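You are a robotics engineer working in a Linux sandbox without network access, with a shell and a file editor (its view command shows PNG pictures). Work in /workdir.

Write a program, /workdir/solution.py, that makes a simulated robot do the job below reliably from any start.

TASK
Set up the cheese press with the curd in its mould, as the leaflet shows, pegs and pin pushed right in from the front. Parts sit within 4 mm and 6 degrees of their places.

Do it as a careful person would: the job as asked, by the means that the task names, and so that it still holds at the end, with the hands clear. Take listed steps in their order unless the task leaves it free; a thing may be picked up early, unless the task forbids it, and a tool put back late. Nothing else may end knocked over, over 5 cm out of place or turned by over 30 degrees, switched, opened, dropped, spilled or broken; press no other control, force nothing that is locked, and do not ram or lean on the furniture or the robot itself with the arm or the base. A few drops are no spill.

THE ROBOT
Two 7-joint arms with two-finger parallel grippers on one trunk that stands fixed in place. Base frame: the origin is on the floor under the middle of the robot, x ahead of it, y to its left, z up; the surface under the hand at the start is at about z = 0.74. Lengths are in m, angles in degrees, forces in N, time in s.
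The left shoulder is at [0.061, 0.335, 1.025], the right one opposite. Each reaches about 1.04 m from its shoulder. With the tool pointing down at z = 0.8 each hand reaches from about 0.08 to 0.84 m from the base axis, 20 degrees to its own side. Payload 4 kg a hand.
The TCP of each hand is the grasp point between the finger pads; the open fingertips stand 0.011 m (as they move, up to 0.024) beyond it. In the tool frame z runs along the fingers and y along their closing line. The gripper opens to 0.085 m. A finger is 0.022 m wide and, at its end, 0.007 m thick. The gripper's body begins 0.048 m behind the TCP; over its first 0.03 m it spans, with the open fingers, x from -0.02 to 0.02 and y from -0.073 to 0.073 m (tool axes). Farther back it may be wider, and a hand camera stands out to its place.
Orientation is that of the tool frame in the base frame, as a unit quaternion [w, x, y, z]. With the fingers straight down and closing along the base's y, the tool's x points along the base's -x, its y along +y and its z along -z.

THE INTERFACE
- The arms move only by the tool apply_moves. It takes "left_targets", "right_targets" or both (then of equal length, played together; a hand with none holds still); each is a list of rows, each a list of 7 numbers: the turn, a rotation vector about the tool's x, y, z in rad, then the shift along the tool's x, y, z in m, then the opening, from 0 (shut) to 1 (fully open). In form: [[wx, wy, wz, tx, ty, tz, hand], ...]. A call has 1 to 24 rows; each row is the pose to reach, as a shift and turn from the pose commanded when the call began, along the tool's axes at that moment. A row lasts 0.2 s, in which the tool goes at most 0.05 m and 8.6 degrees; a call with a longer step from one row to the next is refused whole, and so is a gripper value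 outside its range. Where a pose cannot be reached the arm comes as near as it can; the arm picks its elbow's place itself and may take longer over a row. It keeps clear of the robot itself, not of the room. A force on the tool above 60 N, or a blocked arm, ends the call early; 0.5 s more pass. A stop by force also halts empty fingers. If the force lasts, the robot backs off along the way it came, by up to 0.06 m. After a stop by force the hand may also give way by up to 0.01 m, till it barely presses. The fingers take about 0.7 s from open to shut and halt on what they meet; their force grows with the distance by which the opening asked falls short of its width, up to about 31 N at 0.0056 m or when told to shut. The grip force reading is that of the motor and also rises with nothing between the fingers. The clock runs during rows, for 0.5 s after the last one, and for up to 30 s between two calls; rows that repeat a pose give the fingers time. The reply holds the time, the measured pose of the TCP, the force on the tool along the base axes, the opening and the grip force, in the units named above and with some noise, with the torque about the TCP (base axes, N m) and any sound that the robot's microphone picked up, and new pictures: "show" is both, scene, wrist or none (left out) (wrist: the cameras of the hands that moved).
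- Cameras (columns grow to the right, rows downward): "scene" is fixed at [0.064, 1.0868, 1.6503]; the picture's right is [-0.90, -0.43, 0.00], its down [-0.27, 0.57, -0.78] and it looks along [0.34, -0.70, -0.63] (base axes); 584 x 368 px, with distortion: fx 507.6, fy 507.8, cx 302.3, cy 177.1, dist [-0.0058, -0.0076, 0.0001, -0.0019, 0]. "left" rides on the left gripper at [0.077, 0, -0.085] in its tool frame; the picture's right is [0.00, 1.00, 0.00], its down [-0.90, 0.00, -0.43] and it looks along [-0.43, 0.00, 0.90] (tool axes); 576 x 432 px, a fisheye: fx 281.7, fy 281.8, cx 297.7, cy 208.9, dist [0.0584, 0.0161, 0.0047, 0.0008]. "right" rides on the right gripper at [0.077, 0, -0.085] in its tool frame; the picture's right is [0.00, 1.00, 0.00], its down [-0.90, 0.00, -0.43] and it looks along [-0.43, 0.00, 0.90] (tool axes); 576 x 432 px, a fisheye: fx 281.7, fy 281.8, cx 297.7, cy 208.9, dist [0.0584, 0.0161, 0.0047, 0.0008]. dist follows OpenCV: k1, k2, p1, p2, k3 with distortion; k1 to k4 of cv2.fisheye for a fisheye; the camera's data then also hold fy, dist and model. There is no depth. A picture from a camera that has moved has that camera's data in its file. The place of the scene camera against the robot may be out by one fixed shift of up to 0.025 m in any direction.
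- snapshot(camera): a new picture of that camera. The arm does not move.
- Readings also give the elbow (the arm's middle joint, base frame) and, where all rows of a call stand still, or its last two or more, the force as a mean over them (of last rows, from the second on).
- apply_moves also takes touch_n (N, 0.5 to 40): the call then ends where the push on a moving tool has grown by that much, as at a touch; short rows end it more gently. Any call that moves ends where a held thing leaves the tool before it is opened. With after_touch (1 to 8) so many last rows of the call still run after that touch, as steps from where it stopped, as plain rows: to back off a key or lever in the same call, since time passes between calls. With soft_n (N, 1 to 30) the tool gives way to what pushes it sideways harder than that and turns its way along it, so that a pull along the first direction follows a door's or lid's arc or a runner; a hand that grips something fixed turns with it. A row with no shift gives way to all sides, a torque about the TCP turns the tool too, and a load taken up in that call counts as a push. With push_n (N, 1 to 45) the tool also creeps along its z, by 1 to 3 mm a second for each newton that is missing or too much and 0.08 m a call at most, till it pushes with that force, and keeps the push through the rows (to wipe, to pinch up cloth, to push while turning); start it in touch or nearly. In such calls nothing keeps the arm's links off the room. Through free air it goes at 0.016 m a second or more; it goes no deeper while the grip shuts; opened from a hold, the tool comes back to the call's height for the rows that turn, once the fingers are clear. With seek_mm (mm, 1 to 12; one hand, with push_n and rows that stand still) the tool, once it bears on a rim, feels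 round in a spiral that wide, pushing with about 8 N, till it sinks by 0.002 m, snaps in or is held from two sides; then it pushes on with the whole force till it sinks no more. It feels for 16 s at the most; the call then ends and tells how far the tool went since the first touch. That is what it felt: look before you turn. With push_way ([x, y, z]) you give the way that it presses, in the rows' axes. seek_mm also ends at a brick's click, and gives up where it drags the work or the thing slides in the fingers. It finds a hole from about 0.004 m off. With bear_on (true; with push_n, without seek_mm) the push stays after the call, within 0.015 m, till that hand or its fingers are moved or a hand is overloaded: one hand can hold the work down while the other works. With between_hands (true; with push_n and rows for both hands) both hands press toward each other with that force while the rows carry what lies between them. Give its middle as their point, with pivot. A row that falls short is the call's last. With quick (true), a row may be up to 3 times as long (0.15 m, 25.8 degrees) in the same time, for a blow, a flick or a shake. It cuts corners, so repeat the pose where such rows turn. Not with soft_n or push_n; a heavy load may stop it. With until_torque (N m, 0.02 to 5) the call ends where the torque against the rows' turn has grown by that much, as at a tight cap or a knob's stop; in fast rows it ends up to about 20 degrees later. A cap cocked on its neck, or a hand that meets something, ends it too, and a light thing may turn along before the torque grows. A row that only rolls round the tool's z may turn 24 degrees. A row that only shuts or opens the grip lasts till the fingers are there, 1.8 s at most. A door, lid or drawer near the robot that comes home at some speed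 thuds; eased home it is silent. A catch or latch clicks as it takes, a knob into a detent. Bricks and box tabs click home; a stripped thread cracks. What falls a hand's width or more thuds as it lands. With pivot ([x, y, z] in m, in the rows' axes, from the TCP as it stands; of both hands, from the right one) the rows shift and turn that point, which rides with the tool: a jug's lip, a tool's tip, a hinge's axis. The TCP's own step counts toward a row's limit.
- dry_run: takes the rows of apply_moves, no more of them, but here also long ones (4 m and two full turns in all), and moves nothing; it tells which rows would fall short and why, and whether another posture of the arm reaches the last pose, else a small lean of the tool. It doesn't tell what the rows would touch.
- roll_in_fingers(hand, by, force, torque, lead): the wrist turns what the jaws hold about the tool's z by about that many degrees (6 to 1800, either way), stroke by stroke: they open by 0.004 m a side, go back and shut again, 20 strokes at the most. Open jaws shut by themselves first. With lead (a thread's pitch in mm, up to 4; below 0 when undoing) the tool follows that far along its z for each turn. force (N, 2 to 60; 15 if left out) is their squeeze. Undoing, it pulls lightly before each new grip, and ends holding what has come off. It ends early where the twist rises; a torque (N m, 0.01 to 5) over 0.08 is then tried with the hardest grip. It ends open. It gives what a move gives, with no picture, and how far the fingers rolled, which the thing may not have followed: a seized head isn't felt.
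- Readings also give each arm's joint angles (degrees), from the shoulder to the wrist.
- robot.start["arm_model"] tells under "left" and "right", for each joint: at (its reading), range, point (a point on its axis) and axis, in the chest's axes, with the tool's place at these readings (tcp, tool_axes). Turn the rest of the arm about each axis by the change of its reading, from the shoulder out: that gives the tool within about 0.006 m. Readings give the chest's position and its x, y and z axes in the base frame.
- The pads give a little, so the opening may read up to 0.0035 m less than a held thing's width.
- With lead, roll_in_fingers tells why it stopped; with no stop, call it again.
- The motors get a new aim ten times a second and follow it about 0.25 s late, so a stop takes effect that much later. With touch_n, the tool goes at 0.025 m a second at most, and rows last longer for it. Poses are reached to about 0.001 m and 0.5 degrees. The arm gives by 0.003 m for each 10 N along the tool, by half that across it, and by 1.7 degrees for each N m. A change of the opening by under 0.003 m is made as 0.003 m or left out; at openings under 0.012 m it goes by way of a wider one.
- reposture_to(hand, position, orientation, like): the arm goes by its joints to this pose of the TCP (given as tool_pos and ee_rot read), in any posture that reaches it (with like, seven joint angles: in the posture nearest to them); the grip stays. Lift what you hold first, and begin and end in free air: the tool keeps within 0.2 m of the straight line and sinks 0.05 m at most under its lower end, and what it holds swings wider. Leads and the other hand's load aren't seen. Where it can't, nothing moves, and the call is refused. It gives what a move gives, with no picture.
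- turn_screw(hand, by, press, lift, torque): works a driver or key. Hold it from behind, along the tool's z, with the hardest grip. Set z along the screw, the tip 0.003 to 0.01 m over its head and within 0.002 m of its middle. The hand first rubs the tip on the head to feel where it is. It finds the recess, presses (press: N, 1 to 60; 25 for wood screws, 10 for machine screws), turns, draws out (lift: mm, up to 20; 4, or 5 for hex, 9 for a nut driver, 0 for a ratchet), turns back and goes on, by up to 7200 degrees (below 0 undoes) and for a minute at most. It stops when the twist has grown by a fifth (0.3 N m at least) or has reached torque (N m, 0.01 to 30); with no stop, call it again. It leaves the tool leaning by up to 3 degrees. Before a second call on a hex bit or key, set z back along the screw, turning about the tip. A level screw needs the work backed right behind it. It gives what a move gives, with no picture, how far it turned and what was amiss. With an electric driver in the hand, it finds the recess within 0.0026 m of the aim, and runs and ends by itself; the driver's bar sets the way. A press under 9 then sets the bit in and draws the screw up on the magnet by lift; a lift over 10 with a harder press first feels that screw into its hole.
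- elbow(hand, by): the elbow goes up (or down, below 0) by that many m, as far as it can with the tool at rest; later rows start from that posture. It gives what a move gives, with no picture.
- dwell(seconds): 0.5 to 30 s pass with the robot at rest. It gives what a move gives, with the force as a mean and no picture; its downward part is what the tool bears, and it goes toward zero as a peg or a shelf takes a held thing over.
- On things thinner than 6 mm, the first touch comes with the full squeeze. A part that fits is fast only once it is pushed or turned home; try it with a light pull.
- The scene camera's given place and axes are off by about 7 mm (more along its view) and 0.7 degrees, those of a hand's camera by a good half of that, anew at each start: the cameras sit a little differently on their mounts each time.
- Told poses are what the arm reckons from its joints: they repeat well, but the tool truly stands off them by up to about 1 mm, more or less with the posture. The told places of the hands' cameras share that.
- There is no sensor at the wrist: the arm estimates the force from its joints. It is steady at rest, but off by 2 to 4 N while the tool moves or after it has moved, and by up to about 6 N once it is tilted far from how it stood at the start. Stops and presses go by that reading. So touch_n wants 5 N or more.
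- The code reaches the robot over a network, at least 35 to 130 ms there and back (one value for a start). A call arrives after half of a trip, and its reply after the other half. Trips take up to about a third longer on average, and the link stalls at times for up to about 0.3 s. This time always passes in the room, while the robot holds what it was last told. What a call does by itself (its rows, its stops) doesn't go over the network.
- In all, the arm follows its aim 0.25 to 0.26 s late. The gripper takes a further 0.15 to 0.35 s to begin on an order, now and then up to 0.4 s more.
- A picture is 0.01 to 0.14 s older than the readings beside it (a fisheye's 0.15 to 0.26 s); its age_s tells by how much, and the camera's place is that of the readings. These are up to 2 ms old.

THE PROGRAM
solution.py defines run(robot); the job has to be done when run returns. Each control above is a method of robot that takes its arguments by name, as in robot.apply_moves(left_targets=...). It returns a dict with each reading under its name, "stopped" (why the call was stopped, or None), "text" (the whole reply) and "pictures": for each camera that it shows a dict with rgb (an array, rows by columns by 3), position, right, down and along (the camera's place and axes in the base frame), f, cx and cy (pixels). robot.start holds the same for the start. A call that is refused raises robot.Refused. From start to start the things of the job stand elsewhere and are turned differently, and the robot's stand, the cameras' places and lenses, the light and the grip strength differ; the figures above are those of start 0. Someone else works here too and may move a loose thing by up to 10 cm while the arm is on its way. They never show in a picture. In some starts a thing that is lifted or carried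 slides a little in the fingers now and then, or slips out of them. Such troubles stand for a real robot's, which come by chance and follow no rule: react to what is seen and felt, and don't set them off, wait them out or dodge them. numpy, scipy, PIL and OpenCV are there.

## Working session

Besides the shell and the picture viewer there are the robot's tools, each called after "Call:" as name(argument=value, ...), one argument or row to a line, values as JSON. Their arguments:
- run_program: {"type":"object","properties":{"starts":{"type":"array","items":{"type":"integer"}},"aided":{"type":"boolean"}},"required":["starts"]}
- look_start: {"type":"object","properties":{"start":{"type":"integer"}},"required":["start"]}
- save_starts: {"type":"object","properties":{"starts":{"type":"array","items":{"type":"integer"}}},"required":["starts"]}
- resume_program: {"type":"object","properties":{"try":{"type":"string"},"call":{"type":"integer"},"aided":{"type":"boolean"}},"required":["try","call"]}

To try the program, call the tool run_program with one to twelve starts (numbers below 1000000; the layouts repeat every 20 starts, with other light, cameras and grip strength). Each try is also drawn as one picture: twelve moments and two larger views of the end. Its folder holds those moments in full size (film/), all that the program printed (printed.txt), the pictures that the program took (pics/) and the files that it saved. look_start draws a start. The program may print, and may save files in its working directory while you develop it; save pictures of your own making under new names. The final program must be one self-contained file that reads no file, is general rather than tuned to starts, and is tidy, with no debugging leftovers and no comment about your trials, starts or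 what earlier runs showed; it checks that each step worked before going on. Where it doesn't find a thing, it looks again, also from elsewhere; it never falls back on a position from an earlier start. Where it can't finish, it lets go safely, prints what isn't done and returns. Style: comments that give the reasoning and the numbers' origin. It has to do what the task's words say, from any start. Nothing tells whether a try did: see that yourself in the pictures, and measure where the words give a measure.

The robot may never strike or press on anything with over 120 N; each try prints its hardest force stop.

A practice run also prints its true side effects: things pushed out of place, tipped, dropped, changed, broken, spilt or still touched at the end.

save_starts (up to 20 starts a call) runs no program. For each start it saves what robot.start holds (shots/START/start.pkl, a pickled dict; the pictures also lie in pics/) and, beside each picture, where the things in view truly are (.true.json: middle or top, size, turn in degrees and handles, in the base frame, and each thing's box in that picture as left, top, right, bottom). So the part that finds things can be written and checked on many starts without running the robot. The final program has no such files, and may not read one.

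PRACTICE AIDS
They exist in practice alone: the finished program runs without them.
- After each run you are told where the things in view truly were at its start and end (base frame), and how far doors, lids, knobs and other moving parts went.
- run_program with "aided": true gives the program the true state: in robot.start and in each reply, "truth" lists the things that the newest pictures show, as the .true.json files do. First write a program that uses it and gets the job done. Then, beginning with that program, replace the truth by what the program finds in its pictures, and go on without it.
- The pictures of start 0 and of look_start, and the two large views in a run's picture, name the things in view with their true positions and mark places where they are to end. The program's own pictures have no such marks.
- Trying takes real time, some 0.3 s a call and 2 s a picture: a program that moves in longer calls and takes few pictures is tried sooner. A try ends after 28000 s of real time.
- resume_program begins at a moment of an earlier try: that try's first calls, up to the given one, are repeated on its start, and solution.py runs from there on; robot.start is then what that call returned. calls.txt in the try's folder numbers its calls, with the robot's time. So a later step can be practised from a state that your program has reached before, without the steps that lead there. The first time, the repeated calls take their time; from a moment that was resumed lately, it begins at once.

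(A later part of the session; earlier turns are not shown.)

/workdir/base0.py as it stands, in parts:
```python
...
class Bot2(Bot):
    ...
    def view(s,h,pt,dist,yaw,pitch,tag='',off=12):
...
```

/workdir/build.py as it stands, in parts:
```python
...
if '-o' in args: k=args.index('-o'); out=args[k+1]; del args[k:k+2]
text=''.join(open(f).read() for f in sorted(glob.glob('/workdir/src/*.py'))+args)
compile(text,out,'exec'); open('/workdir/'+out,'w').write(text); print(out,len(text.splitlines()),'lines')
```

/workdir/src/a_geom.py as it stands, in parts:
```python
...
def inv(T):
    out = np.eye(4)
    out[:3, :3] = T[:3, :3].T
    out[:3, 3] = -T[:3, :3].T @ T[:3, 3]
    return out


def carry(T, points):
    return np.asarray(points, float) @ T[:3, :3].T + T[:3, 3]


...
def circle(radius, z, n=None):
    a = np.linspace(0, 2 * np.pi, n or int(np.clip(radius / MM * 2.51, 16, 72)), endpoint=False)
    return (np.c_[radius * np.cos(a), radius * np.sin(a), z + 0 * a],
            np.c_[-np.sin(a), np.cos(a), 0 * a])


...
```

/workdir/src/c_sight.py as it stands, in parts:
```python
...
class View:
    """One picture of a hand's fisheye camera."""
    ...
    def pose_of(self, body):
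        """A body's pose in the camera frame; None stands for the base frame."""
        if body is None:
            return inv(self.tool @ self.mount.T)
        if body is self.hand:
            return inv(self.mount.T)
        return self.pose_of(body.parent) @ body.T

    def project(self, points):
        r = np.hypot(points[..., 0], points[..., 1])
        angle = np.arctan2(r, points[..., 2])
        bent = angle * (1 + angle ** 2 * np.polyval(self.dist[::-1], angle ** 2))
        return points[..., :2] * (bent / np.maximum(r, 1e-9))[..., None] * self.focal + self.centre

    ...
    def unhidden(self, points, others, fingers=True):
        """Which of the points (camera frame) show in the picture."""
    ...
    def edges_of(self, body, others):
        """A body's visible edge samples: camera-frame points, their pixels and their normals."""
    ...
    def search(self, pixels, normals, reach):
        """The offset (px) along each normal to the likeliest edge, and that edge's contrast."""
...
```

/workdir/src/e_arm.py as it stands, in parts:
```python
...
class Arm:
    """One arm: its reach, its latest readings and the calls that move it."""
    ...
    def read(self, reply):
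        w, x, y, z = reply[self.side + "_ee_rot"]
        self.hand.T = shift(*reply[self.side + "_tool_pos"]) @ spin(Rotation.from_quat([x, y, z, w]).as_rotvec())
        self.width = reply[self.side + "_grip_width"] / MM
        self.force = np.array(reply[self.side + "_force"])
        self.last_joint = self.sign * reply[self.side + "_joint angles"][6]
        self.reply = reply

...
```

Call:
run_program(
  starts=[13,1,2,3,4,5,6,7,8],
  aided=true,
)

```text
start 13: the program ran to its end; ended at 55 s after 29 calls; force stops 0; side effects: none; picture: runs/009_start13/film.png
truly, at the start (base frame, m): cheese press frame middle [0.518, -0.05, 0.858], turned 175.0 degrees; whey cup middle [0.262, 0.204, 0.755], turned -172.0 degrees; drip pan middle [0.327, 0.352, 0.748], turned 57.0 degrees; cheese mould middle [0.631, 0.315, 0.765], turned -90.0 degrees; mould liner middle [0.526, 0.188, 0.769], turned -151.0 degrees; curd round middle [0.368, 0.155, 0.761], turned -60.0 degrees; mould follower middle [0.434, -0.553, 0.757], turned -29.0 degrees; guide bar middle [0.355, -0.412, 0.748], turned -92.0 degrees; locking peg middle [0.517, -0.328, 0.747], turned -63.0 degrees; locking peg middle [0.426, -0.312, 0.747], turned -64.0 degrees; plunger middle [0.528, -0.443, 0.781], turned -62.0 degrees; press lever middle [0.26, -0.184, 0.772], turned -97.0 degrees; pivot pin middle [0.447, -0.447, 0.747], turned -68.0 degrees; large press weight middle [0.393, -0.239, 0.748], turned 151.0 degrees; small press weight middle [0.513, -0.609, 0.747], turned -74.0 degrees; curd saucer middle [0.368, 0.155, 0.744], turned -60.0 degrees
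truly, at the end (base frame, m): cheese press frame middle [0.518, -0.05, 0.858], turned 175.0 degrees; whey cup middle [0.262, 0.204, 0.755], turned -172.0 degrees; drip pan middle [0.327, 0.352, 0.748], turned 57.0 degrees; cheese mould middle [0.631, 0.315, 0.765], turned -90.0 degrees; mould liner middle [0.526, 0.188, 0.769], turned -151.0 degrees; curd round middle [0.368, 0.155, 0.761], turned -60.0 degrees; mould follower middle [0.434, -0.553, 0.757], turned -29.0 degrees; guide bar middle [0.355, -0.412, 0.748], turned -92.0 degrees; locking peg middle [0.517, -0.328, 0.747], turned -63.0 degrees; locking peg middle [0.426, -0.312, 0.747], turned -64.0 degrees; plunger middle [0.528, -0.443, 0.781], turned -62.0 degrees; press lever middle [0.26, -0.184, 0.772], turned -97.0 degrees; pivot pin middle [0.447, -0.447, 0.747], turned -68.0 degrees; large press weight middle [0.393, -0.239, 0.748], turned 151.0 degrees; small press weight middle [0.513, -0.609, 0.747], turned -74.0 degrees

start 1: the program ran to its end; ended at 47 s after 28 calls; force stops 0; side effects: none; picture: runs/009_start1/film.png
truly, at the start (base frame, m): cheese press frame middle [0.536, 0.017, 0.858], turned -89.0 degrees; whey cup middle [0.631, 0.275, 0.755], turned -14.0 degrees; drip pan middle [0.502, 0.503, 0.748], turned -127.0 degrees; cheese mould middle [0.669, 0.383, 0.765], turned -143.0 degrees; mould liner middle [0.398, 0.309, 0.769], turned -48.0 degrees; curd round middle [0.72, 0.147, 0.757], turned 126.0 degrees; mould follower middle [0.604, -0.247, 0.757], turned -95.0 degrees; guide bar middle [0.445, -0.276, 0.748], turned 92.0 degrees; locking peg middle [0.519, -0.213, 0.747], turned -103.0 degrees; locking peg middle [0.523, -0.31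, 0.747], turned -102.0 degrees; plunger middle [0.665, -0.349, 0.781], turned -56.0 degrees; press lever middle [0.335, -0.252, 0.772], turned -93.0 degrees; pivot pin middle [0.543, -0.347, 0.747], turned -89.0 degrees; large press weight middle [0.554, -0.409, 0.748], turned 25.0 degrees; small press weight middle [0.699, -0.216, 0.747], turned -124.0 degrees; curd saucer middle [0.52, 0.255, 0.744], turned -90.0 degrees
truly, at the end (base frame, m): cheese press frame middle [0.536, 0.017, 0.858], turned -89.0 degrees; whey cup middle [0.631, 0.275, 0.755], turned -14.0 degrees; drip pan middle [0.502, 0.503, 0.748], turned -127.0 degrees; cheese mould middle [0.669, 0.383, 0.765], turned -143.0 degrees; mould liner middle [0.398, 0.309, 0.769], turned -48.0 degrees; curd round middle [0.72, 0.147, 0.757], turned 126.0 degrees; mould follower middle [0.604, -0.247, 0.757], turned -95.0 degrees; guide bar middle [0.445, -0.276, 0.748], turned 92.0 degrees; locking peg middle [0.519, -0.213, 0.747], turned -103.0 degrees; locking peg middle [0.523, -0.31, 0.747], turned -102.0 degrees; plunger middle [0.665, -0.349, 0.781], turned -56.0 degrees; press lever middle [0.335, -0.252, 0.772], turned -93.0 degrees; pivot pin middle [0.543, -0.347, 0.747], turned -89.0 degrees; large press weight middle [0.554, -0.409, 0.748], turned 25.0 degrees; small press weight middle [0.699, -0.216, 0.747], turned -124.0 degrees

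start 2: the program ran to its end; ended at 48 s after 28 calls; force stops 0; side effects: none; picture: runs/009_start2/film.png
truly, at the start (base frame, m): cheese press frame middle [0.551, -0.073, 0.858], turned -91.0 degrees; whey cup middle [0.363, 0.037, 0.755], turned 2.0 degrees; drip pan middle [0.441, 0.3, 0.748], turned -92.0 degrees; cheese mould middle [0.702, 0.383, 0.765], turned -135.0 degrees; mould liner middle [0.768, 0.043, 0.769], turned 14.0 degrees; curd round middle [0.623, 0.221, 0.757], turned -108.0 degrees; mould follower middle [0.649, -0.302, 0.757], turned 62.0 degrees; guide bar middle [0.443, -0.422, 0.748], turned -99.0 degrees; locking peg middle [0.558, -0.327, 0.747], turned -126.0 degrees; locking peg middle [0.647, -0.385, 0.747], turned -123.0 degrees; plunger middle [0.561, -0.435, 0.781], turned -71.0 degrees; press lever middle [0.361, -0.177, 0.772], turned -86.0 degrees; pivot pin middle [0.531, -0.491, 0.747], turned -112.0 degrees; large press weight middle [0.633, -0.571, 0.748], turned -149.0 degrees; small press weight middle [0.36, -0.413, 0.747], turned 44.0 degrees; curd saucer middle [0.52, 0.155, 0.744], turned -90.0 degrees
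truly, at the end (base frame, m): cheese press frame middle [0.551, -0.073, 0.858], turned -91.0 degrees; whey cup middle [0.363, 0.037, 0.755], turned 2.0 degrees; drip pan middle [0.441, 0.3, 0.748], turned -92.0 degrees; cheese mould middle [0.702, 0.383, 0.765], turned -135.0 degrees; mould liner middle [0.768, 0.043, 0.769], turned 14.0 degrees; curd round middle [0.623, 0.221, 0.757], turned -108.0 degrees; mould follower middle [0.649, -0.302, 0.757], turned 62.0 degrees; guide bar middle [0.443, -0.422, 0.748], turned -99.0 degrees; locking peg middle [0.558, -0.327, 0.747], turned -126.0 degrees; locking peg middle [0.647, -0.385, 0.747], turned -123.0 degrees; plunger middle [0.561, -0.435, 0.781], turned -71.0 degrees; press lever middle [0.361, -0.177, 0.772], turned -86.0 degrees; pivot pin middle [0.531, -0.491, 0.747], turned -112.0 degrees; large press weight middle [0.633, -0.571, 0.748], turned -149.0 degrees; small press weight middle [0.36, -0.413, 0.747], turned 44.0 degrees

start 3: the program ran to its end; ended at 47 s after 28 calls; force stops 0; side effects: none; picture: runs/009_start3/film.png
truly, at the start (base frame, m): 
truly, at the end (base frame, m):

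start 4: the program ran to its end; ended at 51 s after 29 calls; force stops 0; side effects: none; picture: runs/009_start4/film.png
truly, at the start (base frame, m): cheese press frame middle [0.492, -0.09, 0.858], turned -87.0 degrees; whey cup middle [0.358, 0.21, 0.755], turned -12.0 degrees; drip pan middle [0.414, 0.392, 0.748], turned -150.0 degrees; cheese mould middle [0.565, 0.337, 0.765], turned -62.0 degrees; mould liner middle [0.629, 0.213, 0.769], turned 78.0 degrees; curd round middle [0.723, 0.047, 0.757], turned -17.0 degrees; mould follower middle [0.652, -0.108, 0.757], turned 75.0 degrees; guide bar middle [0.382, -0.437, 0.748], turned 91.0 degrees; locking peg middle [0.335, -0.242, 0.747], turned -102.0 degrees; locking peg middle [0.499, -0.32, 0.747], turned -115.0 degrees; plunger middle [0.562, -0.317, 0.781], turned -77.0 degrees; press lever middle [0.315, -0.051, 0.772], turned 104.0 degrees; pivot pin middle [0.487, -0.435, 0.747], turned -114.0 degrees; large press weight middle [0.659, -0.43, 0.748], turned -135.0 degrees; small press weight middle [0.59, -0.574, 0.747], turned 35.0 degrees; leaflet middle [0.819, -0.383, 0.873], turned -87.0 degrees
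truly, at the end (base frame, m): cheese press frame middle [0.492, -0.09, 0.858], turned -87.0 degrees; whey cup middle [0.358, 0.21, 0.755], turned -12.0 degrees; drip pan middle [0.414, 0.392, 0.748], turned -150.0 degrees; cheese mould middle [0.565, 0.337, 0.765], turned -62.0 degrees; mould liner middle [0.629, 0.213, 0.769], turned 78.0 degrees; curd round middle [0.723, 0.047, 0.757], turned -17.0 degrees; mould follower middle [0.652, -0.108, 0.757], turned 75.0 degrees; guide bar middle [0.382, -0.437, 0.748], turned 91.0 degrees; locking peg middle [0.335, -0.242, 0.747], turned -102.0 degrees; locking peg middle [0.499, -0.32, 0.747], turned -115.0 degrees; plunger middle [0.562, -0.317, 0.781], turned -77.0 degrees; press lever middle [0.315, -0.051, 0.772], turned 104.0 degrees; pivot pin middle [0.487, -0.435, 0.747], turned -114.0 degrees; large press weight middle [0.659, -0.43, 0.748], turned -135.0 degrees; small press weight middle [0.59, -0.574, 0.747], turned 35.0 degrees

start 5: the program ran to its end; ended at 47 s after 28 calls; force stops 0; side effects: none; picture: runs/009_start5/film.png
truly, at the start (base frame, m): cheese press frame middle [0.497, 0.056, 0.858], turned -90.0 degrees; whey cup middle [0.31, 0.264, 0.755], turned 59.0 degrees; drip pan middle [0.394, 0.449, 0.748], turned -118.0 degrees; cheese mould middle [0.618, 0.533, 0.765], turned 11.0 degrees; mould liner middle [0.681, 0.158, 0.769], turned -56.0 degrees; curd round middle [0.61, 0.296, 0.757], turned 74.0 degrees; mould follower middle [0.591, -0.196, 0.757], turned 55.0 degrees; guide bar middle [0.403, -0.429, 0.748], turned -174.0 degrees; locking peg middle [0.494, -0.149, 0.747], turned -97.0 degrees; locking peg middle [0.458, -0.261, 0.747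], turned -63.0 degrees; plunger middle [0.506, -0.315, 0.781], turned -96.0 degrees; press lever middle [0.329, 0.026, 0.772], turned -90.0 degrees; pivot pin middle [0.579, -0.319, 0.747], turned -76.0 degrees; large press weight middle [0.66, -0.055, 0.748], turned 55.0 degrees; small press weight middle [0.363, -0.198, 0.747], turned -75.0 degrees; curd saucer middle [0.47, 0.305, 0.744], turned -90.0 degrees
truly, at the end (base frame, m): cheese press frame middle [0.497, 0.056, 0.858], turned -90.0 degrees; whey cup middle [0.31, 0.264, 0.755], turned 59.0 degrees; drip pan middle [0.394, 0.449, 0.748], turned -118.0 degrees; cheese mould middle [0.618, 0.533, 0.765], turned 11.0 degrees; mould liner middle [0.681, 0.158, 0.769], turned -56.0 degrees; curd round middle [0.61, 0.296, 0.757], turned 74.0 degrees; mould follower middle [0.591, -0.196, 0.757], turned 55.0 degrees; guide bar middle [0.403, -0.429, 0.748], turned -174.0 degrees; locking peg middle [0.494, -0.149, 0.747], turned -97.0 degrees; locking peg middle [0.458, -0.261, 0.747], turned -63.0 degrees; plunger middle [0.506, -0.315, 0.781], turned -96.0 degrees; press lever middle [0.329, 0.026, 0.772], turned -90.0 degrees; pivot pin middle [0.579, -0.319, 0.747], turned -76.0 degrees; large press weight middle [0.66, -0.055, 0.748], turned 55.0 degrees; small press weight middle [0.363, -0.198, 0.747], turned -75.0 degrees; curd saucer middle [0.47, 0.305, 0.744], turned -90.0 degrees

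start 6: the program ran to its end; ended at 46 s after 28 calls; force stops 0; side effects: none; picture: runs/009_start6/film.png
truly, at the start (base frame, m): cheese press frame middle [0.48, 0.103, 0.858], turned -91.0 degrees; whey cup middle [0.352, 0.329, 0.755], turned 164.0 degrees; drip pan middle [0.448, 0.548, 0.748], turned -15.0 degrees; cheese mould middle [0.61, 0.481, 0.765], turned 98.0 degrees; mould liner middle [0.737, 0.275, 0.769], turned 119.0 degrees; curd round middle [0.725, 0.165, 0.757], turned 80.0 degrees; mould follower middle [0.622, -0.363, 0.757], turned 2.0 degrees; guide bar middle [0.35, -0.288, 0.748], turned 47.0 degrees; locking peg middle [0.579, -0.101, 0.747], turned -53.0 degrees; locking peg middle [0.454, -0.165, 0.747], turned -96.0 degrees; plunger middle [0.511, -0.24, 0.781], turned -82.0 degrees; press lever middle [0.341, 0.11, 0.772], turned -87.0 degrees; pivot pin middle [0.608, -0.259, 0.747], turned -86.0 degrees; large press weight middle [0.479, -0.366, 0.748], turned 155.0 degrees; small press weight middle [0.663, -0.076, 0.747], turned 32.0 degrees; curd saucer middle [0.47, 0.355, 0.744], turned -90.0 degrees
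truly, at the end (base frame, m): cheese press frame middle [0.48, 0.103, 0.858], turned -91.0 degrees; whey cup middle [0.352, 0.329, 0.755], turned 164.0 degrees; drip pan middle [0.448, 0.548, 0.748], turned -15.0 degrees; cheese mould middle [0.61, 0.481, 0.765], turned 98.0 degrees; mould liner middle [0.737, 0.275, 0.769], turned 119.0 degrees; curd round middle [0.725, 0.165, 0.757], turned 80.0 degrees; mould follower middle [0.622, -0.363, 0.757], turned 2.0 degrees; guide bar middle [0.35, -0.288, 0.748], turned 47.0 degrees; locking peg middle [0.579, -0.101, 0.747], turned -53.0 degrees; locking peg middle [0.454, -0.165, 0.747], turned -96.0 degrees; plunger middle [0.511, -0.24, 0.781], turned -82.0 degrees; press lever middle [0.341, 0.11, 0.772], turned -87.0 degrees; pivot pin middle [0.608, -0.259, 0.747], turned -86.0 degrees; large press weight middle [0.479, -0.366, 0.748], turned 155.0 degrees; small press weight middle [0.663, -0.076, 0.747], turned 32.0 degrees; curd saucer middle [0.47, 0.355, 0.744], turned -90.0 degrees

start 7: the program ran to its end; ended at 45 s after 28 calls; force stops 0; side effects: none; picture: runs/009_start7/film.png
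truly, at the start (base frame, m): cheese press frame middle [0.437, 0.044, 0.858], turned -87.0 degrees; whey cup middle [0.696, 0.422, 0.755], turned -78.0 degrees; drip pan middle [0.345, 0.349, 0.748], turned 11.0 degrees; cheese mould middle [0.363, 0.495, 0.765], turned -51.0 degrees; mould liner middle [0.618, 0.122, 0.769], turned -53.0 degrees; curd round middle [0.484, 0.357, 0.761], turned -77.0 degrees; mould follower middle [0.598, -0.175, 0.757], turned 49.0 degrees; guide bar middle [0.52, -0.456, 0.748], turned 8.0 degrees; locking peg middle [0.423, -0.185, 0.747], turned -90.0 degrees; locking peg middle [0.458, -0.229, 0.747], turned -106.0 degrees; plunger middle [0.462, -0.307, 0.781], turned -64.0 degrees; press lever middle [0.258, -0.03, 0.772], turned 90.0 degrees; pivot pin middle [0.496, -0.173, 0.747], turned -117.0 degrees; large press weight middle [0.315, -0.282, 0.748], turned 34.0 degrees; small press weight middle [0.358, -0.188, 0.747], turned 148.0 degrees; curd saucer middle [0.484, 0.357, 0.744], turned -77.0 degrees
truly, at the end (base frame, m): cheese press frame middle [0.437, 0.044, 0.858], turned -87.0 degrees; whey cup middle [0.696, 0.422, 0.755], turned -78.0 degrees; drip pan middle [0.345, 0.349, 0.748], turned 11.0 degrees; cheese mould middle [0.363, 0.495, 0.765], turned -51.0 degrees; mould liner middle [0.618, 0.122, 0.769], turned -53.0 degrees; curd round middle [0.484, 0.357, 0.761], turned -77.0 degrees; mould follower middle [0.598, -0.175, 0.757], turned 49.0 degrees; guide bar middle [0.52, -0.456, 0.748], turned 8.0 degrees; locking peg middle [0.423, -0.185, 0.747], turned -90.0 degrees; locking peg middle [0.458, -0.229, 0.747], turned -106.0 degrees; plunger middle [0.462, -0.307, 0.781], turned -64.0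 degrees; press lever middle [0.258, -0.03, 0.772], turned 90.0 degrees; pivot pin middle [0.496, -0.173, 0.747], turned -117.0 degrees; large press weight middle [0.315, -0.282, 0.748], turned 34.0 degrees; small press weight middle [0.358, -0.188, 0.747], turned 148.0 degrees; curd saucer middle [0.484, 0.357, 0.744], turned -77.0 degrees

start 8: the program ran to its end; ended at 46 s after 28 calls; force stops 0; side effects: none; picture: runs/009_start8/film.png
truly, at the start (base frame, m): cheese press frame middle [0.43, 0.006, 0.858], turned -94.0 degrees; whey cup middle [0.298, 0.324, 0.755], turned -49.0 degrees; drip pan middle [0.313, 0.456, 0.748], turned 164.0 degrees; cheese mould middle [0.501, 0.439, 0.765], turned -174.0 degrees; mould liner middle [0.518, 0.319, 0.769], turned -99.0 degrees; curd round middle [0.653, 0.082, 0.757], turned -132.0 degrees; mould follower middle [0.553, -0.246, 0.757], turned -97.0 degrees; guide bar middle [0.392, -0.483, 0.748], turned -107.0 degrees; locking peg middle [0.453, -0.203, 0.747], turned -111.0 degrees; locking peg middle [0.355, -0.291, 0.747], turned -104.0 degrees; plunger middle [0.446, -0.335, 0.781], turned -91.0 degrees; press lever middle [0.277, -0.082, 0.772], turned -95.0 degrees; pivot pin middle [0.506, -0.368, 0.747], turned -107.0 degrees; large press weight middle [0.589, -0.339, 0.748], turned 169.0 degrees; small press weight middle [0.358, -0.227, 0.747], turned -100.0 degrees; leaflet middle [0.779, -0.204, 0.873], turned -82.0 degrees
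truly, at the end (base frame, m): cheese press frame middle [0.43, 0.006, 0.858], turned -94.0 degrees; whey cup middle [0.298, 0.324, 0.755], turned -49.0 degrees; drip pan middle [0.313, 0.456, 0.748], turned 164.0 degrees; cheese mould middle [0.501, 0.439, 0.765], turned -174.0 degrees; mould liner middle [0.518, 0.319, 0.769], turned -99.0 degrees; curd round middle [0.653, 0.082, 0.757], turned -132.0 degrees; mould follower middle [0.553, -0.246, 0.757], turned -97.0 degrees; guide bar middle [0.392, -0.483, 0.748], turned -107.0 degrees; locking peg middle [0.453, -0.203, 0.747], turned -111.0 degrees; locking peg middle [0.355, -0.291, 0.747], turned -104.0 degrees; plunger middle [0.446, -0.335, 0.781], turned -91.0 degrees; press lever middle [0.277, -0.082, 0.772], turned -95.0 degrees; pivot pin middle [0.506, -0.368, 0.747], turned -107.0 degrees; large press weight middle [0.589, -0.339, 0.748], turned 169.0 degrees; small press weight middle [0.358, -0.227, 0.747], turned -100.0 degrees; curd saucer middle [0.42, 0.255, 0.744], turned -90.0 degrees
```

Call:
run_program(
  starts=[9,10,11,12,14,15,16,17,19],
  aided=true,
)

```text
start 9: the program ran to its end; ended at 48 s after 28 calls; force stops 0; side effects: none; picture: runs/010_start9/film.png
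truly, at the start (base frame, m): 
truly, at the end (base frame, m):

start 10: the program ran to its end; ended at 45 s after 28 calls; force stops 0; side effects: none; picture: runs/010_start10/film.png
truly, at the start (base frame, m): cheese press frame middle [0.602, 0.17, 0.858], turned 172.0 degrees; whey cup middle [0.315, 0.303, 0.755], turned -98.0 degrees; drip pan middle [0.434, 0.515, 0.748], turned 70.0 degrees; cheese mould middle [0.579, 0.536, 0.765], turned 1.0 degrees; mould liner middle [0.628, 0.406, 0.769], turned -92.0 degrees; curd round middle [0.454, 0.362, 0.761], turned -102.0 degrees; mould follower middle [0.37, -0.392, 0.757], turned -141.0 degrees; guide bar middle [0.359, -0.177, 0.748], turned -56.0 degrees; locking peg middle [0.57, -0.137, 0.747], turned -92.0 degrees; locking peg middle [0.526, -0.196, 0.747], turned -72.0 degrees; plunger middle [0.596, -0.231, 0.781], turned -89.0 degrees; press lever middle [0.331, 0.091, 0.772], turned -96.0 degrees; pivot pin middle [0.492, -0.278, 0.747], turned -82.0 degrees; large press weight middle [0.491, -0.058, 0.748], turned -147.0 degrees; small press weight middle [0.556, -0.403, 0.747], turned 150.0 degrees; leaflet middle [0.755, -0.248, 0.873], turned -81.0 degrees
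truly, at the end (base frame, m): cheese press frame middle [0.602, 0.17, 0.858], turned 172.0 degrees; whey cup middle [0.315, 0.303, 0.755], turned -98.0 degrees; drip pan middle [0.434, 0.515, 0.748], turned 70.0 degrees; cheese mould middle [0.579, 0.536, 0.765], turned 1.0 degrees; mould liner middle [0.628, 0.406, 0.769], turned -92.0 degrees; curd round middle [0.454, 0.362, 0.761], turned -102.0 degrees; mould follower middle [0.37, -0.392, 0.757], turned -141.0 degrees; guide bar middle [0.359, -0.177, 0.748], turned -56.0 degrees; locking peg middle [0.57, -0.137, 0.747], turned -92.0 degrees; locking peg middle [0.526, -0.196, 0.747], turned -72.0 degrees; plunger middle [0.596, -0.231, 0.781], turned -89.0 degrees; press lever middle [0.331, 0.091, 0.772], turned -96.0 degrees; pivot pin middle [0.492, -0.278, 0.747], turned -82.0 degrees; large press weight middle [0.491, -0.058, 0.748], turned -147.0 degrees; small press weight middle [0.556, -0.403, 0.747], turned 150.0 degrees; curd saucer middle [0.454, 0.362, 0.744], turned -102.0 degrees

start 11: the program ran to its end; ended at 46 s after 28 calls; force stops 0; side effects: none; picture: runs/010_start11/film.png
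truly, at the start (base frame, m): 
truly, at the end (base frame, m):

start 12: the program ran to its end; ended at 46 s after 28 calls; force stops 0; side effects: none; picture: runs/010_start12/film.png
truly, at the start (base frame, m): cheese press frame middle [0.447, 0.005, 0.858], turned -90.0 degrees; whey cup middle [0.307, 0.186, 0.755], turned -2.0 degrees; drip pan middle [0.35, 0.475, 0.748], turned 92.0 degrees; cheese mould middle [0.499, 0.418, 0.765], turned 2.0 degrees; mould liner middle [0.704, 0.27, 0.769], turned 95.0 degrees; curd round middle [0.409, 0.282, 0.761], turned -93.0 degrees; mould follower middle [0.617, -0.088, 0.757], turned -135.0 degrees; guide bar middle [0.325, -0.306, 0.748], turned -109.0 degrees; locking peg middle [0.52, -0.245, 0.747], turned -73.0 degrees; locking peg middle [0.421, -0.289, 0.747], turned -94.0 degrees; plunger middle [0.493, -0.31, 0.781], turned -68.0 degrees; press lever middle [0.286, -0.023, 0.772], turned -90.0 degrees; pivot pin middle [0.429, -0.372, 0.747], turned -88.0 degrees; large press weight middle [0.634, -0.219, 0.748], turned -160.0 degrees; small press weight middle [0.515, -0.369, 0.747], turned -98.0 degrees; curd saucer middle [0.409, 0.282, 0.744], turned -93.0 degrees
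truly, at the end (base frame, m): cheese press frame middle [0.447, 0.005, 0.858], turned -90.0 degrees; whey cup middle [0.307, 0.186, 0.755], turned -2.0 degrees; drip pan middle [0.35, 0.475, 0.748], turned 92.0 degrees; cheese mould middle [0.499, 0.418, 0.765], turned 2.0 degrees; mould liner middle [0.704, 0.27, 0.769], turned 95.0 degrees; curd round middle [0.409, 0.282, 0.761], turned -93.0 degrees; mould follower middle [0.617, -0.088, 0.757], turned -135.0 degrees; guide bar middle [0.325, -0.306, 0.748], turned -109.0 degrees; locking peg middle [0.52, -0.245, 0.747], turned -73.0 degrees; locking peg middle [0.421, -0.289, 0.747], turned -94.0 degrees; plunger middle [0.493, -0.31, 0.781], turned -68.0 degrees; press lever middle [0.286, -0.023, 0.772], turned -90.0 degrees; pivot pin middle [0.429, -0.372, 0.747], turned -88.0 degrees; large press weight middle [0.634, -0.219, 0.748], turned -160.0 degrees; small press weight middle [0.515, -0.369, 0.747], turned -98.0 degrees; curd saucer middle [0.409, 0.282, 0.744], turned -93.0 degrees

start 14: the program ran to its end; ended at 46 s after 28 calls; force stops 0; side effects: none; picture: runs/010_start14/film.png
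truly, at the start (base frame, m): 
truly, at the end (base frame, m):

start 15: the program ran to its end; ended at 49 s after 28 calls; force stops 0; side effects: none; picture: runs/010_start15/film.png
truly, at the start (base frame, m): cheese press frame middle [0.439, 0.007, 0.858], turned -89.0 degrees; whey cup middle [0.316, 0.254, 0.755], turned -35.0 degrees; drip pan middle [0.306, 0.496, 0.748], turned -155.0 degrees; cheese mould middle [0.542, 0.373, 0.765], turned -1.0 degrees; mould liner middle [0.74, 0.103, 0.769], turned -45.0 degrees; curd round middle [0.445, 0.501, 0.757], turned 157.0 degrees; mould follower middle [0.526, -0.215, 0.757], turned 37.0 degrees; guide bar middle [0.296, -0.39, 0.748], turned 113.0 degrees; locking peg middle [0.423, -0.203, 0.747], turned -83.0 degrees; locking peg middle [0.42, -0.249, 0.747], turned -95.0 degrees; plunger middle [0.545, -0.352, 0.781], turned -66.0 degrees; press lever middle [0.264, 0.021, 0.772], turned -96.0 degrees; pivot pin middle [0.431, -0.348, 0.747], turned -106.0 degrees; large press weight middle [0.338, -0.222, 0.748], turned 105.0 degrees; small press weight middle [0.607, -0.233, 0.747], turned 25.0 degrees; curd saucer middle [0.42, 0.255, 0.744], turned -90.0 degrees
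truly, at the end (base frame, m): cheese press frame middle [0.439, 0.007, 0.858], turned -89.0 degrees; whey cup middle [0.316, 0.254, 0.755], turned -35.0 degrees; drip pan middle [0.306, 0.496, 0.748], turned -155.0 degrees; cheese mould middle [0.542, 0.373, 0.765], turned -1.0 degrees; mould liner middle [0.74, 0.103, 0.769], turned -45.0 degrees; curd round middle [0.445, 0.501, 0.757], turned 157.0 degrees; mould follower middle [0.526, -0.215, 0.757], turned 37.0 degrees; guide bar middle [0.296, -0.39, 0.748], turned 113.0 degrees; locking peg middle [0.423, -0.203, 0.747], turned -83.0 degrees; locking peg middle [0.42, -0.249, 0.747], turned -95.0 degrees; plunger middle [0.545, -0.352, 0.781], turned -66.0 degrees; press lever middle [0.264, 0.021, 0.772], turned -96.0 degrees; pivot pin middle [0.431, -0.348, 0.747], turned -106.0 degrees; large press weight middle [0.338, -0.222, 0.748], turned 105.0 degrees; small press weight middle [0.607, -0.233, 0.747], turned 25.0 degrees; curd saucer middle [0.42, 0.255, 0.744], turned -90.0 degrees

start 16: the program ran to its end; ended at 47 s after 28 calls; force stops 0; side effects: none; picture: runs/010_start16/film.png
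truly, at the start (base frame, m): cheese press frame middle [0.605, 0.058, 0.858], turned 11.0 degrees; whey cup middle [0.35, 0.121, 0.755], turned 44.0 degrees; drip pan middle [0.382, 0.401, 0.748], turned -16.0 degrees; cheese mould middle [0.602, 0.471, 0.765], turned -63.0 degrees; mould liner middle [0.632, 0.324, 0.769], turned -6.0 degrees; curd round middle [0.551, 0.37, 0.757], turned 1.0 degrees; mould follower middle [0.46, -0.159, 0.757], turned 100.0 degrees; guide bar middle [0.506, -0.47, 0.748], turned -62.0 degrees; locking peg middle [0.568, -0.138, 0.747], turned -69.0 degrees; locking peg middle [0.473, -0.299, 0.747], turned -108.0 degrees; plunger middle [0.61, -0.291, 0.781], turned -81.0 degrees; press lever middle [0.353, -0.099, 0.772], turned -77.0 degrees; pivot pin middle [0.395, -0.367, 0.747], turned -83.0 degrees; large press weight middle [0.385, -0.302, 0.748], turned 145.0 degrees; small press weight middle [0.639, -0.454, 0.747], turned -55.0 degrees; curd saucer middle [0.47, 0.255, 0.744], turned -90.0 degrees
truly, at the end (base frame, m): cheese press frame middle [0.605, 0.058, 0.858], turned 11.0 degrees; whey cup middle [0.35, 0.121, 0.755], turned 44.0 degrees; drip pan middle [0.382, 0.401, 0.748], turned -16.0 degrees; cheese mould middle [0.602, 0.471, 0.765], turned -63.0 degrees; mould liner middle [0.632, 0.324, 0.769], turned -6.0 degrees; curd round middle [0.551, 0.37, 0.757], turned 1.0 degrees; mould follower middle [0.46, -0.159, 0.757], turned 100.0 degrees; guide bar middle [0.506, -0.47, 0.748], turned -62.0 degrees; locking peg middle [0.568, -0.138, 0.747], turned -69.0 degrees; locking peg middle [0.473, -0.299, 0.747], turned -108.0 degrees; plunger middle [0.61, -0.291, 0.781], turned -81.0 degrees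; press lever middle [0.353, -0.099, 0.772], turned -77.0 degrees; pivot pin middle [0.395, -0.367, 0.747], turned -83.0 degrees; large press weight middle [0.385, -0.302, 0.748], turned 145.0 degrees; small press weight middle [0.639, -0.454, 0.747], turned -55.0 degrees

start 17: the program ran to its end; ended at 54 s after 29 calls; force stops 0; side effects: none; picture: runs/010_start17/film.png
truly, at the start (base frame, m): 
truly, at the end (base frame, m):

start 19: the program ran to its end; ended at 45 s after 28 calls; force stops 0; side effects: none; picture: runs/010_start19/film.png
truly, at the start (base frame, m): 
truly, at the end (base frame, m):
```

```bash
cd /workdir; cat runs/009_*/printed.txt runs/010_*/printed.txt | head -20; python3 - <<'EOF'
import pickle,glob,re
for f in sorted(glob.glob('runs/0*/survey.pkl'),key=lambda f:int(re.search(r'start(\d+)',f).group(1))):
    L=pickle.load(open(f,'rb'))
    names={}
    for s,p,r in L:
        for t in r.get('truth',[]): names[(t['name'],tuple(t['centre']))]=t
    print(f,len(L),len(names),[ (t['centre'],t['yaw']) for (n,c),t in names.items() if n=='leaflet'])
EOF
```

```text
runs/008_start0/survey.pkl 10 17 [([0.804, -0.187, 0.873], -92.0)]
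runs/009_start1/survey.pkl 10 17 [([0.874, -0.286, 0.873], -95.0)]
runs/009_start2/survey.pkl 10 17 [([0.838, -0.294, 0.873], -90.0)]
runs/009_start3/survey.pkl 10 0 []
runs/009_start4/survey.pkl 10 17 [([0.819, -0.383, 0.873], -87.0)]
runs/009_start5/survey.pkl 10 17 [([0.833, -0.174, 0.873], -85.0)]
runs/009_start6/survey.pkl 10 16 []
runs/009_start7/survey.pkl 10 17 [([0.77, -0.293, 0.873], -91.0)]
runs/009_start8/survey.pkl 10 17 [([0.779, -0.204, 0.873], -82.0)]
runs/010_start9/survey.pkl 10 0 []
runs/010_start10/survey.pkl 10 17 [([0.755, -0.248, 0.873], -81.0)]
runs/010_start11/survey.pkl 10 0 []
runs/010_start12/survey.pkl 10 17 [([0.84, -0.167, 0.873], -90.0)]
runs/009_start13/survey.pkl 10 17 [([0.743, -0.465, 0.873], -91.0)]
runs/008_start13/survey.pkl 8 17 [([0.743, -0.465, 0.873], -91.0)]
runs/010_start14/survey.pkl 10 0 []
runs/010_start15/survey.pkl 10 17 [([0.774, -0.24, 0.873], -85.0)]
runs/010_start16/survey.pkl 10 17 [([0.81, -0.33, 0.873], -91.0)]
runs/010_start17/survey.pkl 10 0 []
runs/008_start18/survey.pkl 10 17 [([0.756, -0.293, 0.873], -87.0)]
runs/010_start19/survey.pkl 10 0 []
```

```bash
cd /workdir; cat > off.py <<'EOF'
"""offline access to saved views"""
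import pickle,glob,re,types,sys,time
import numpy as np, cv2
np.set_printoptions(precision=4,suppress=True,linewidth=200)
def source():
    return ''.join(open(f).read() for f in sorted(glob.glob('/workdir/src/*.py')))
open('/workdir/tmp/prog.py','w').write(source()); sys.path.insert(0,'/workdir/tmp')
import prog as P
def survey_file(n):
    return sorted(glob.glob(f'/workdir/runs/0*_start{n}/survey.pkl'))[-1]
def load(n):
    L=pickle.load(open(survey_file(n) if isinstance(n,int) else n,'rb'))
    robot=types.SimpleNamespace(start=L[0][2])
    arms={s:P.Arm(robot,s) for s in P.HANDS}; views=[]; truth={}
    for s,p,r in L:
        arms[s].read(r); views.append(P.View(p,arms[s]))
        for t in r.get('truth',[]): truth[(t['name'],tuple(t['centre']))]=t
    return arms,views,list(truth.values())
def grid(ims,cols,out):
    ims=list(ims)
    while len(ims)%cols: ims.append(np.zeros_like(ims[0]))
    cv2.imwrite(out,np.vstack([np.hstack(ims[r:r+cols]) for r in range(0,len(ims),cols)]))
def overlay(view,bodies,others=(),scale=2,cols=None):
    im=cv2.resize(view.rgb[:,:,::-1],None,fx=scale,fy=scale,interpolation=cv2.INTER_CUBIC)
    for k,b in enumerate(bodies):
        _,uv,_=view.edges_of(b,others)
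        for p in (uv+0.5)*scale-0.5: cv2.circle(im,(int(round(p[0])),int(round(p[1]))),0 if scale<3 else 1,cols[k] if cols else (0,255,0),-1)
    return im
EOF
cat > tmp/t1.py <<'EOF'
from off import *
ims=[]
xs=np.arange(1.05,0.1,-0.004); ys=np.arange(0.85,-0.85,-0.004)
G=np.stack(np.meshgrid(xs,ys,indexing='ij')+(np.full((len(xs),len(ys)),0.75),),-1).reshape(-1,3)
for n in range(20):
    arms,views,truth=load(n)
    st=[]
    for v in views:
        pts=P.carry(v.pose_of(None),G); ok=v.unhidden(pts,[]); uv=v.project(pts).reshape(len(xs),len(ys),2).astype(np.float32)
        im=cv2.remap(v.rgb,uv,None,cv2.INTER_LINEAR).astype(float)
        eye=P.inv(v.pose_of(None))[:3,3]
        d=np.linalg.norm(G[:,:2]-eye[:2],axis=1)+10*~ok
        st.append((im,d.reshape(len(xs),len(ys))))
    k=np.argmin([d for _,d in st],axis=0); im=np.take_along_axis(np.array([i for i,_ in st]),k[None,...,None],0)[0].astype(np.uint8)[...,::-1].copy()
    cv2.putText(im,str(n),(3,18),0,0.6,(0,255,255),2); ims.append(im)
grid(ims,4,'tmp/m.png')
EOF
PYTHONPATH=. python3 tmp/t1.py
```

```text
Traceback (most recent call last):
  File "/workdir/tmp/t1.py", line 1, in <module>
    from off import *
  File "/workdir/off.py", line 3, in <module>
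    import numpy as np, cv2
ModuleNotFoundError: No module named 'cv2'
```

View /workdir/tmp/m.png

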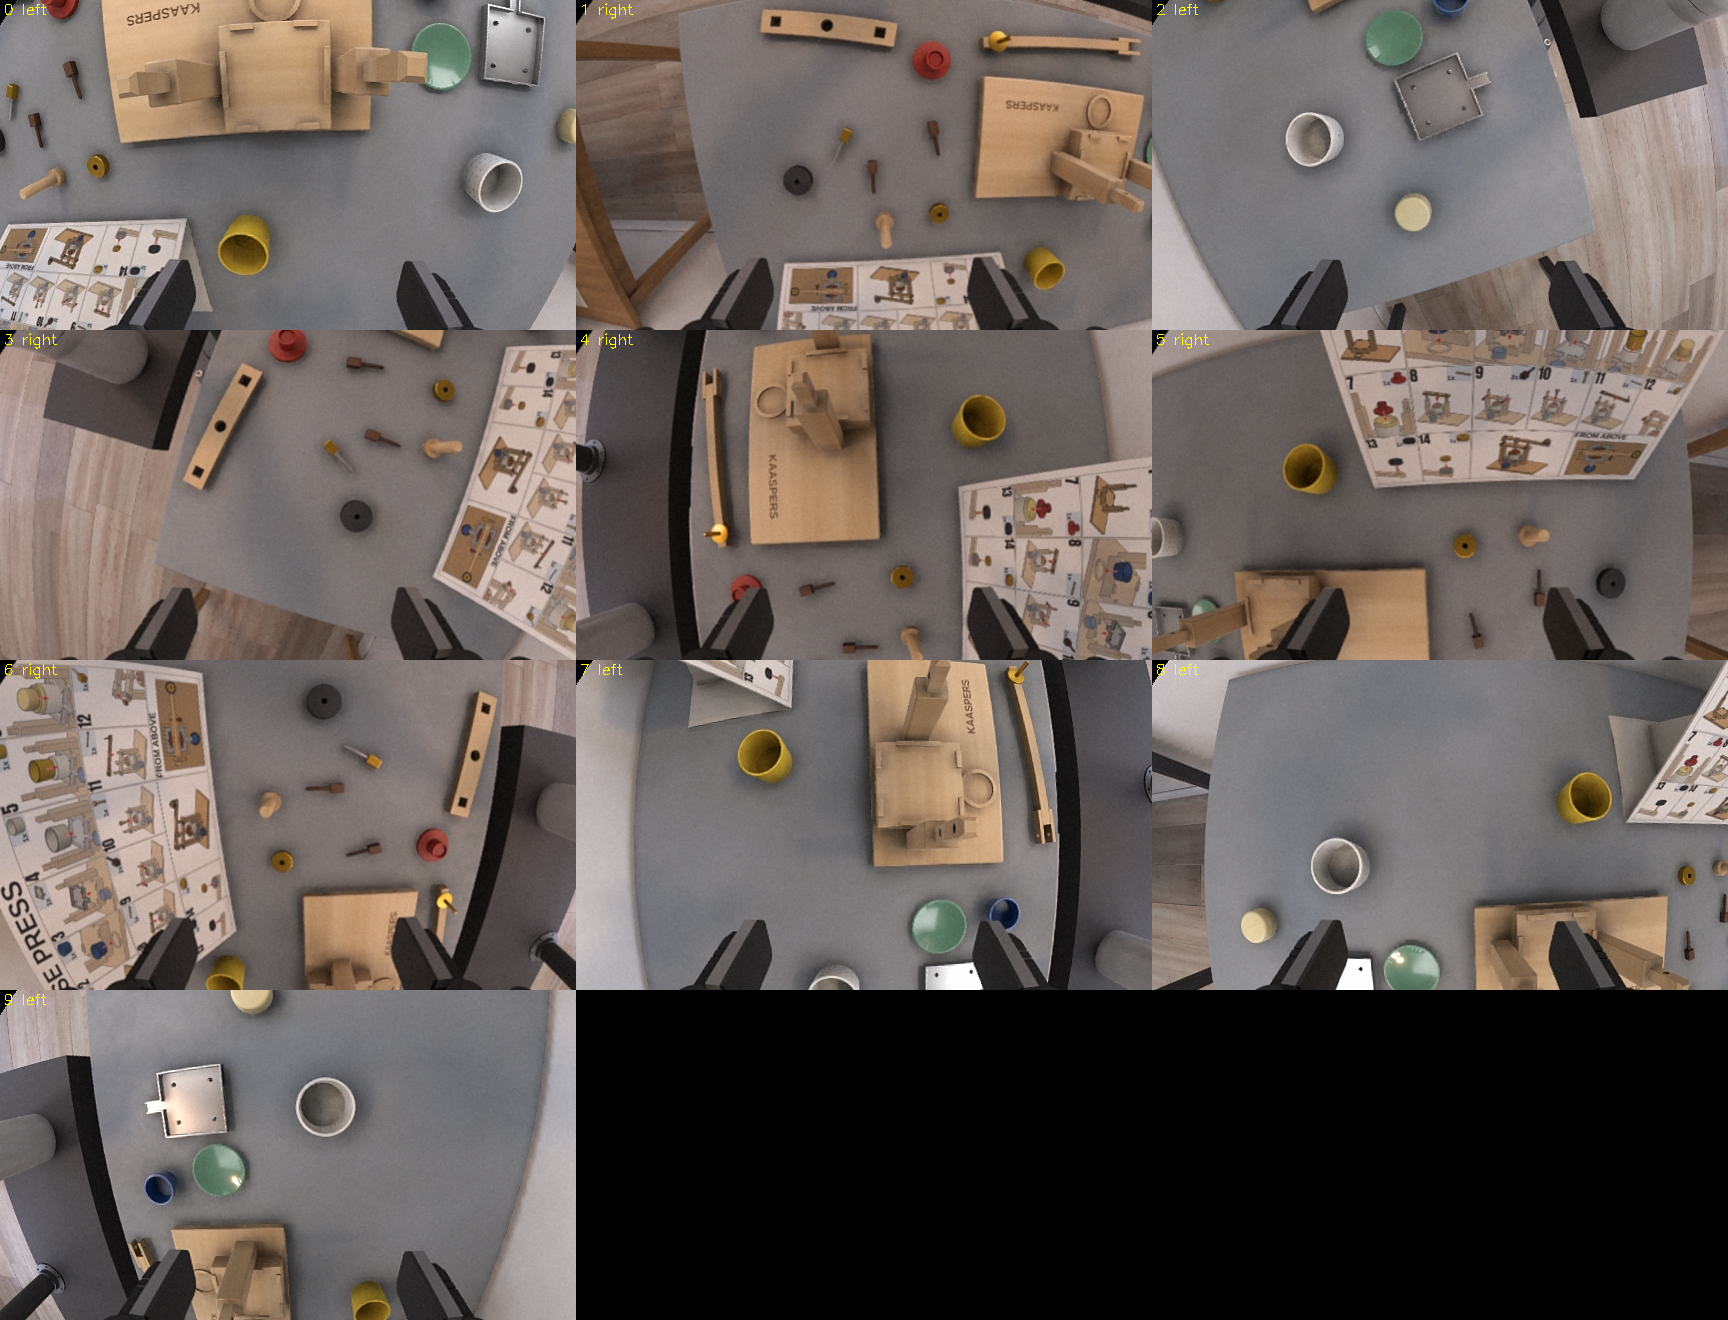

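```bash
cd /workdir; echo $PYTHONPATH; python3 - < tmp/t1.py && echo done
```

```text
done
```

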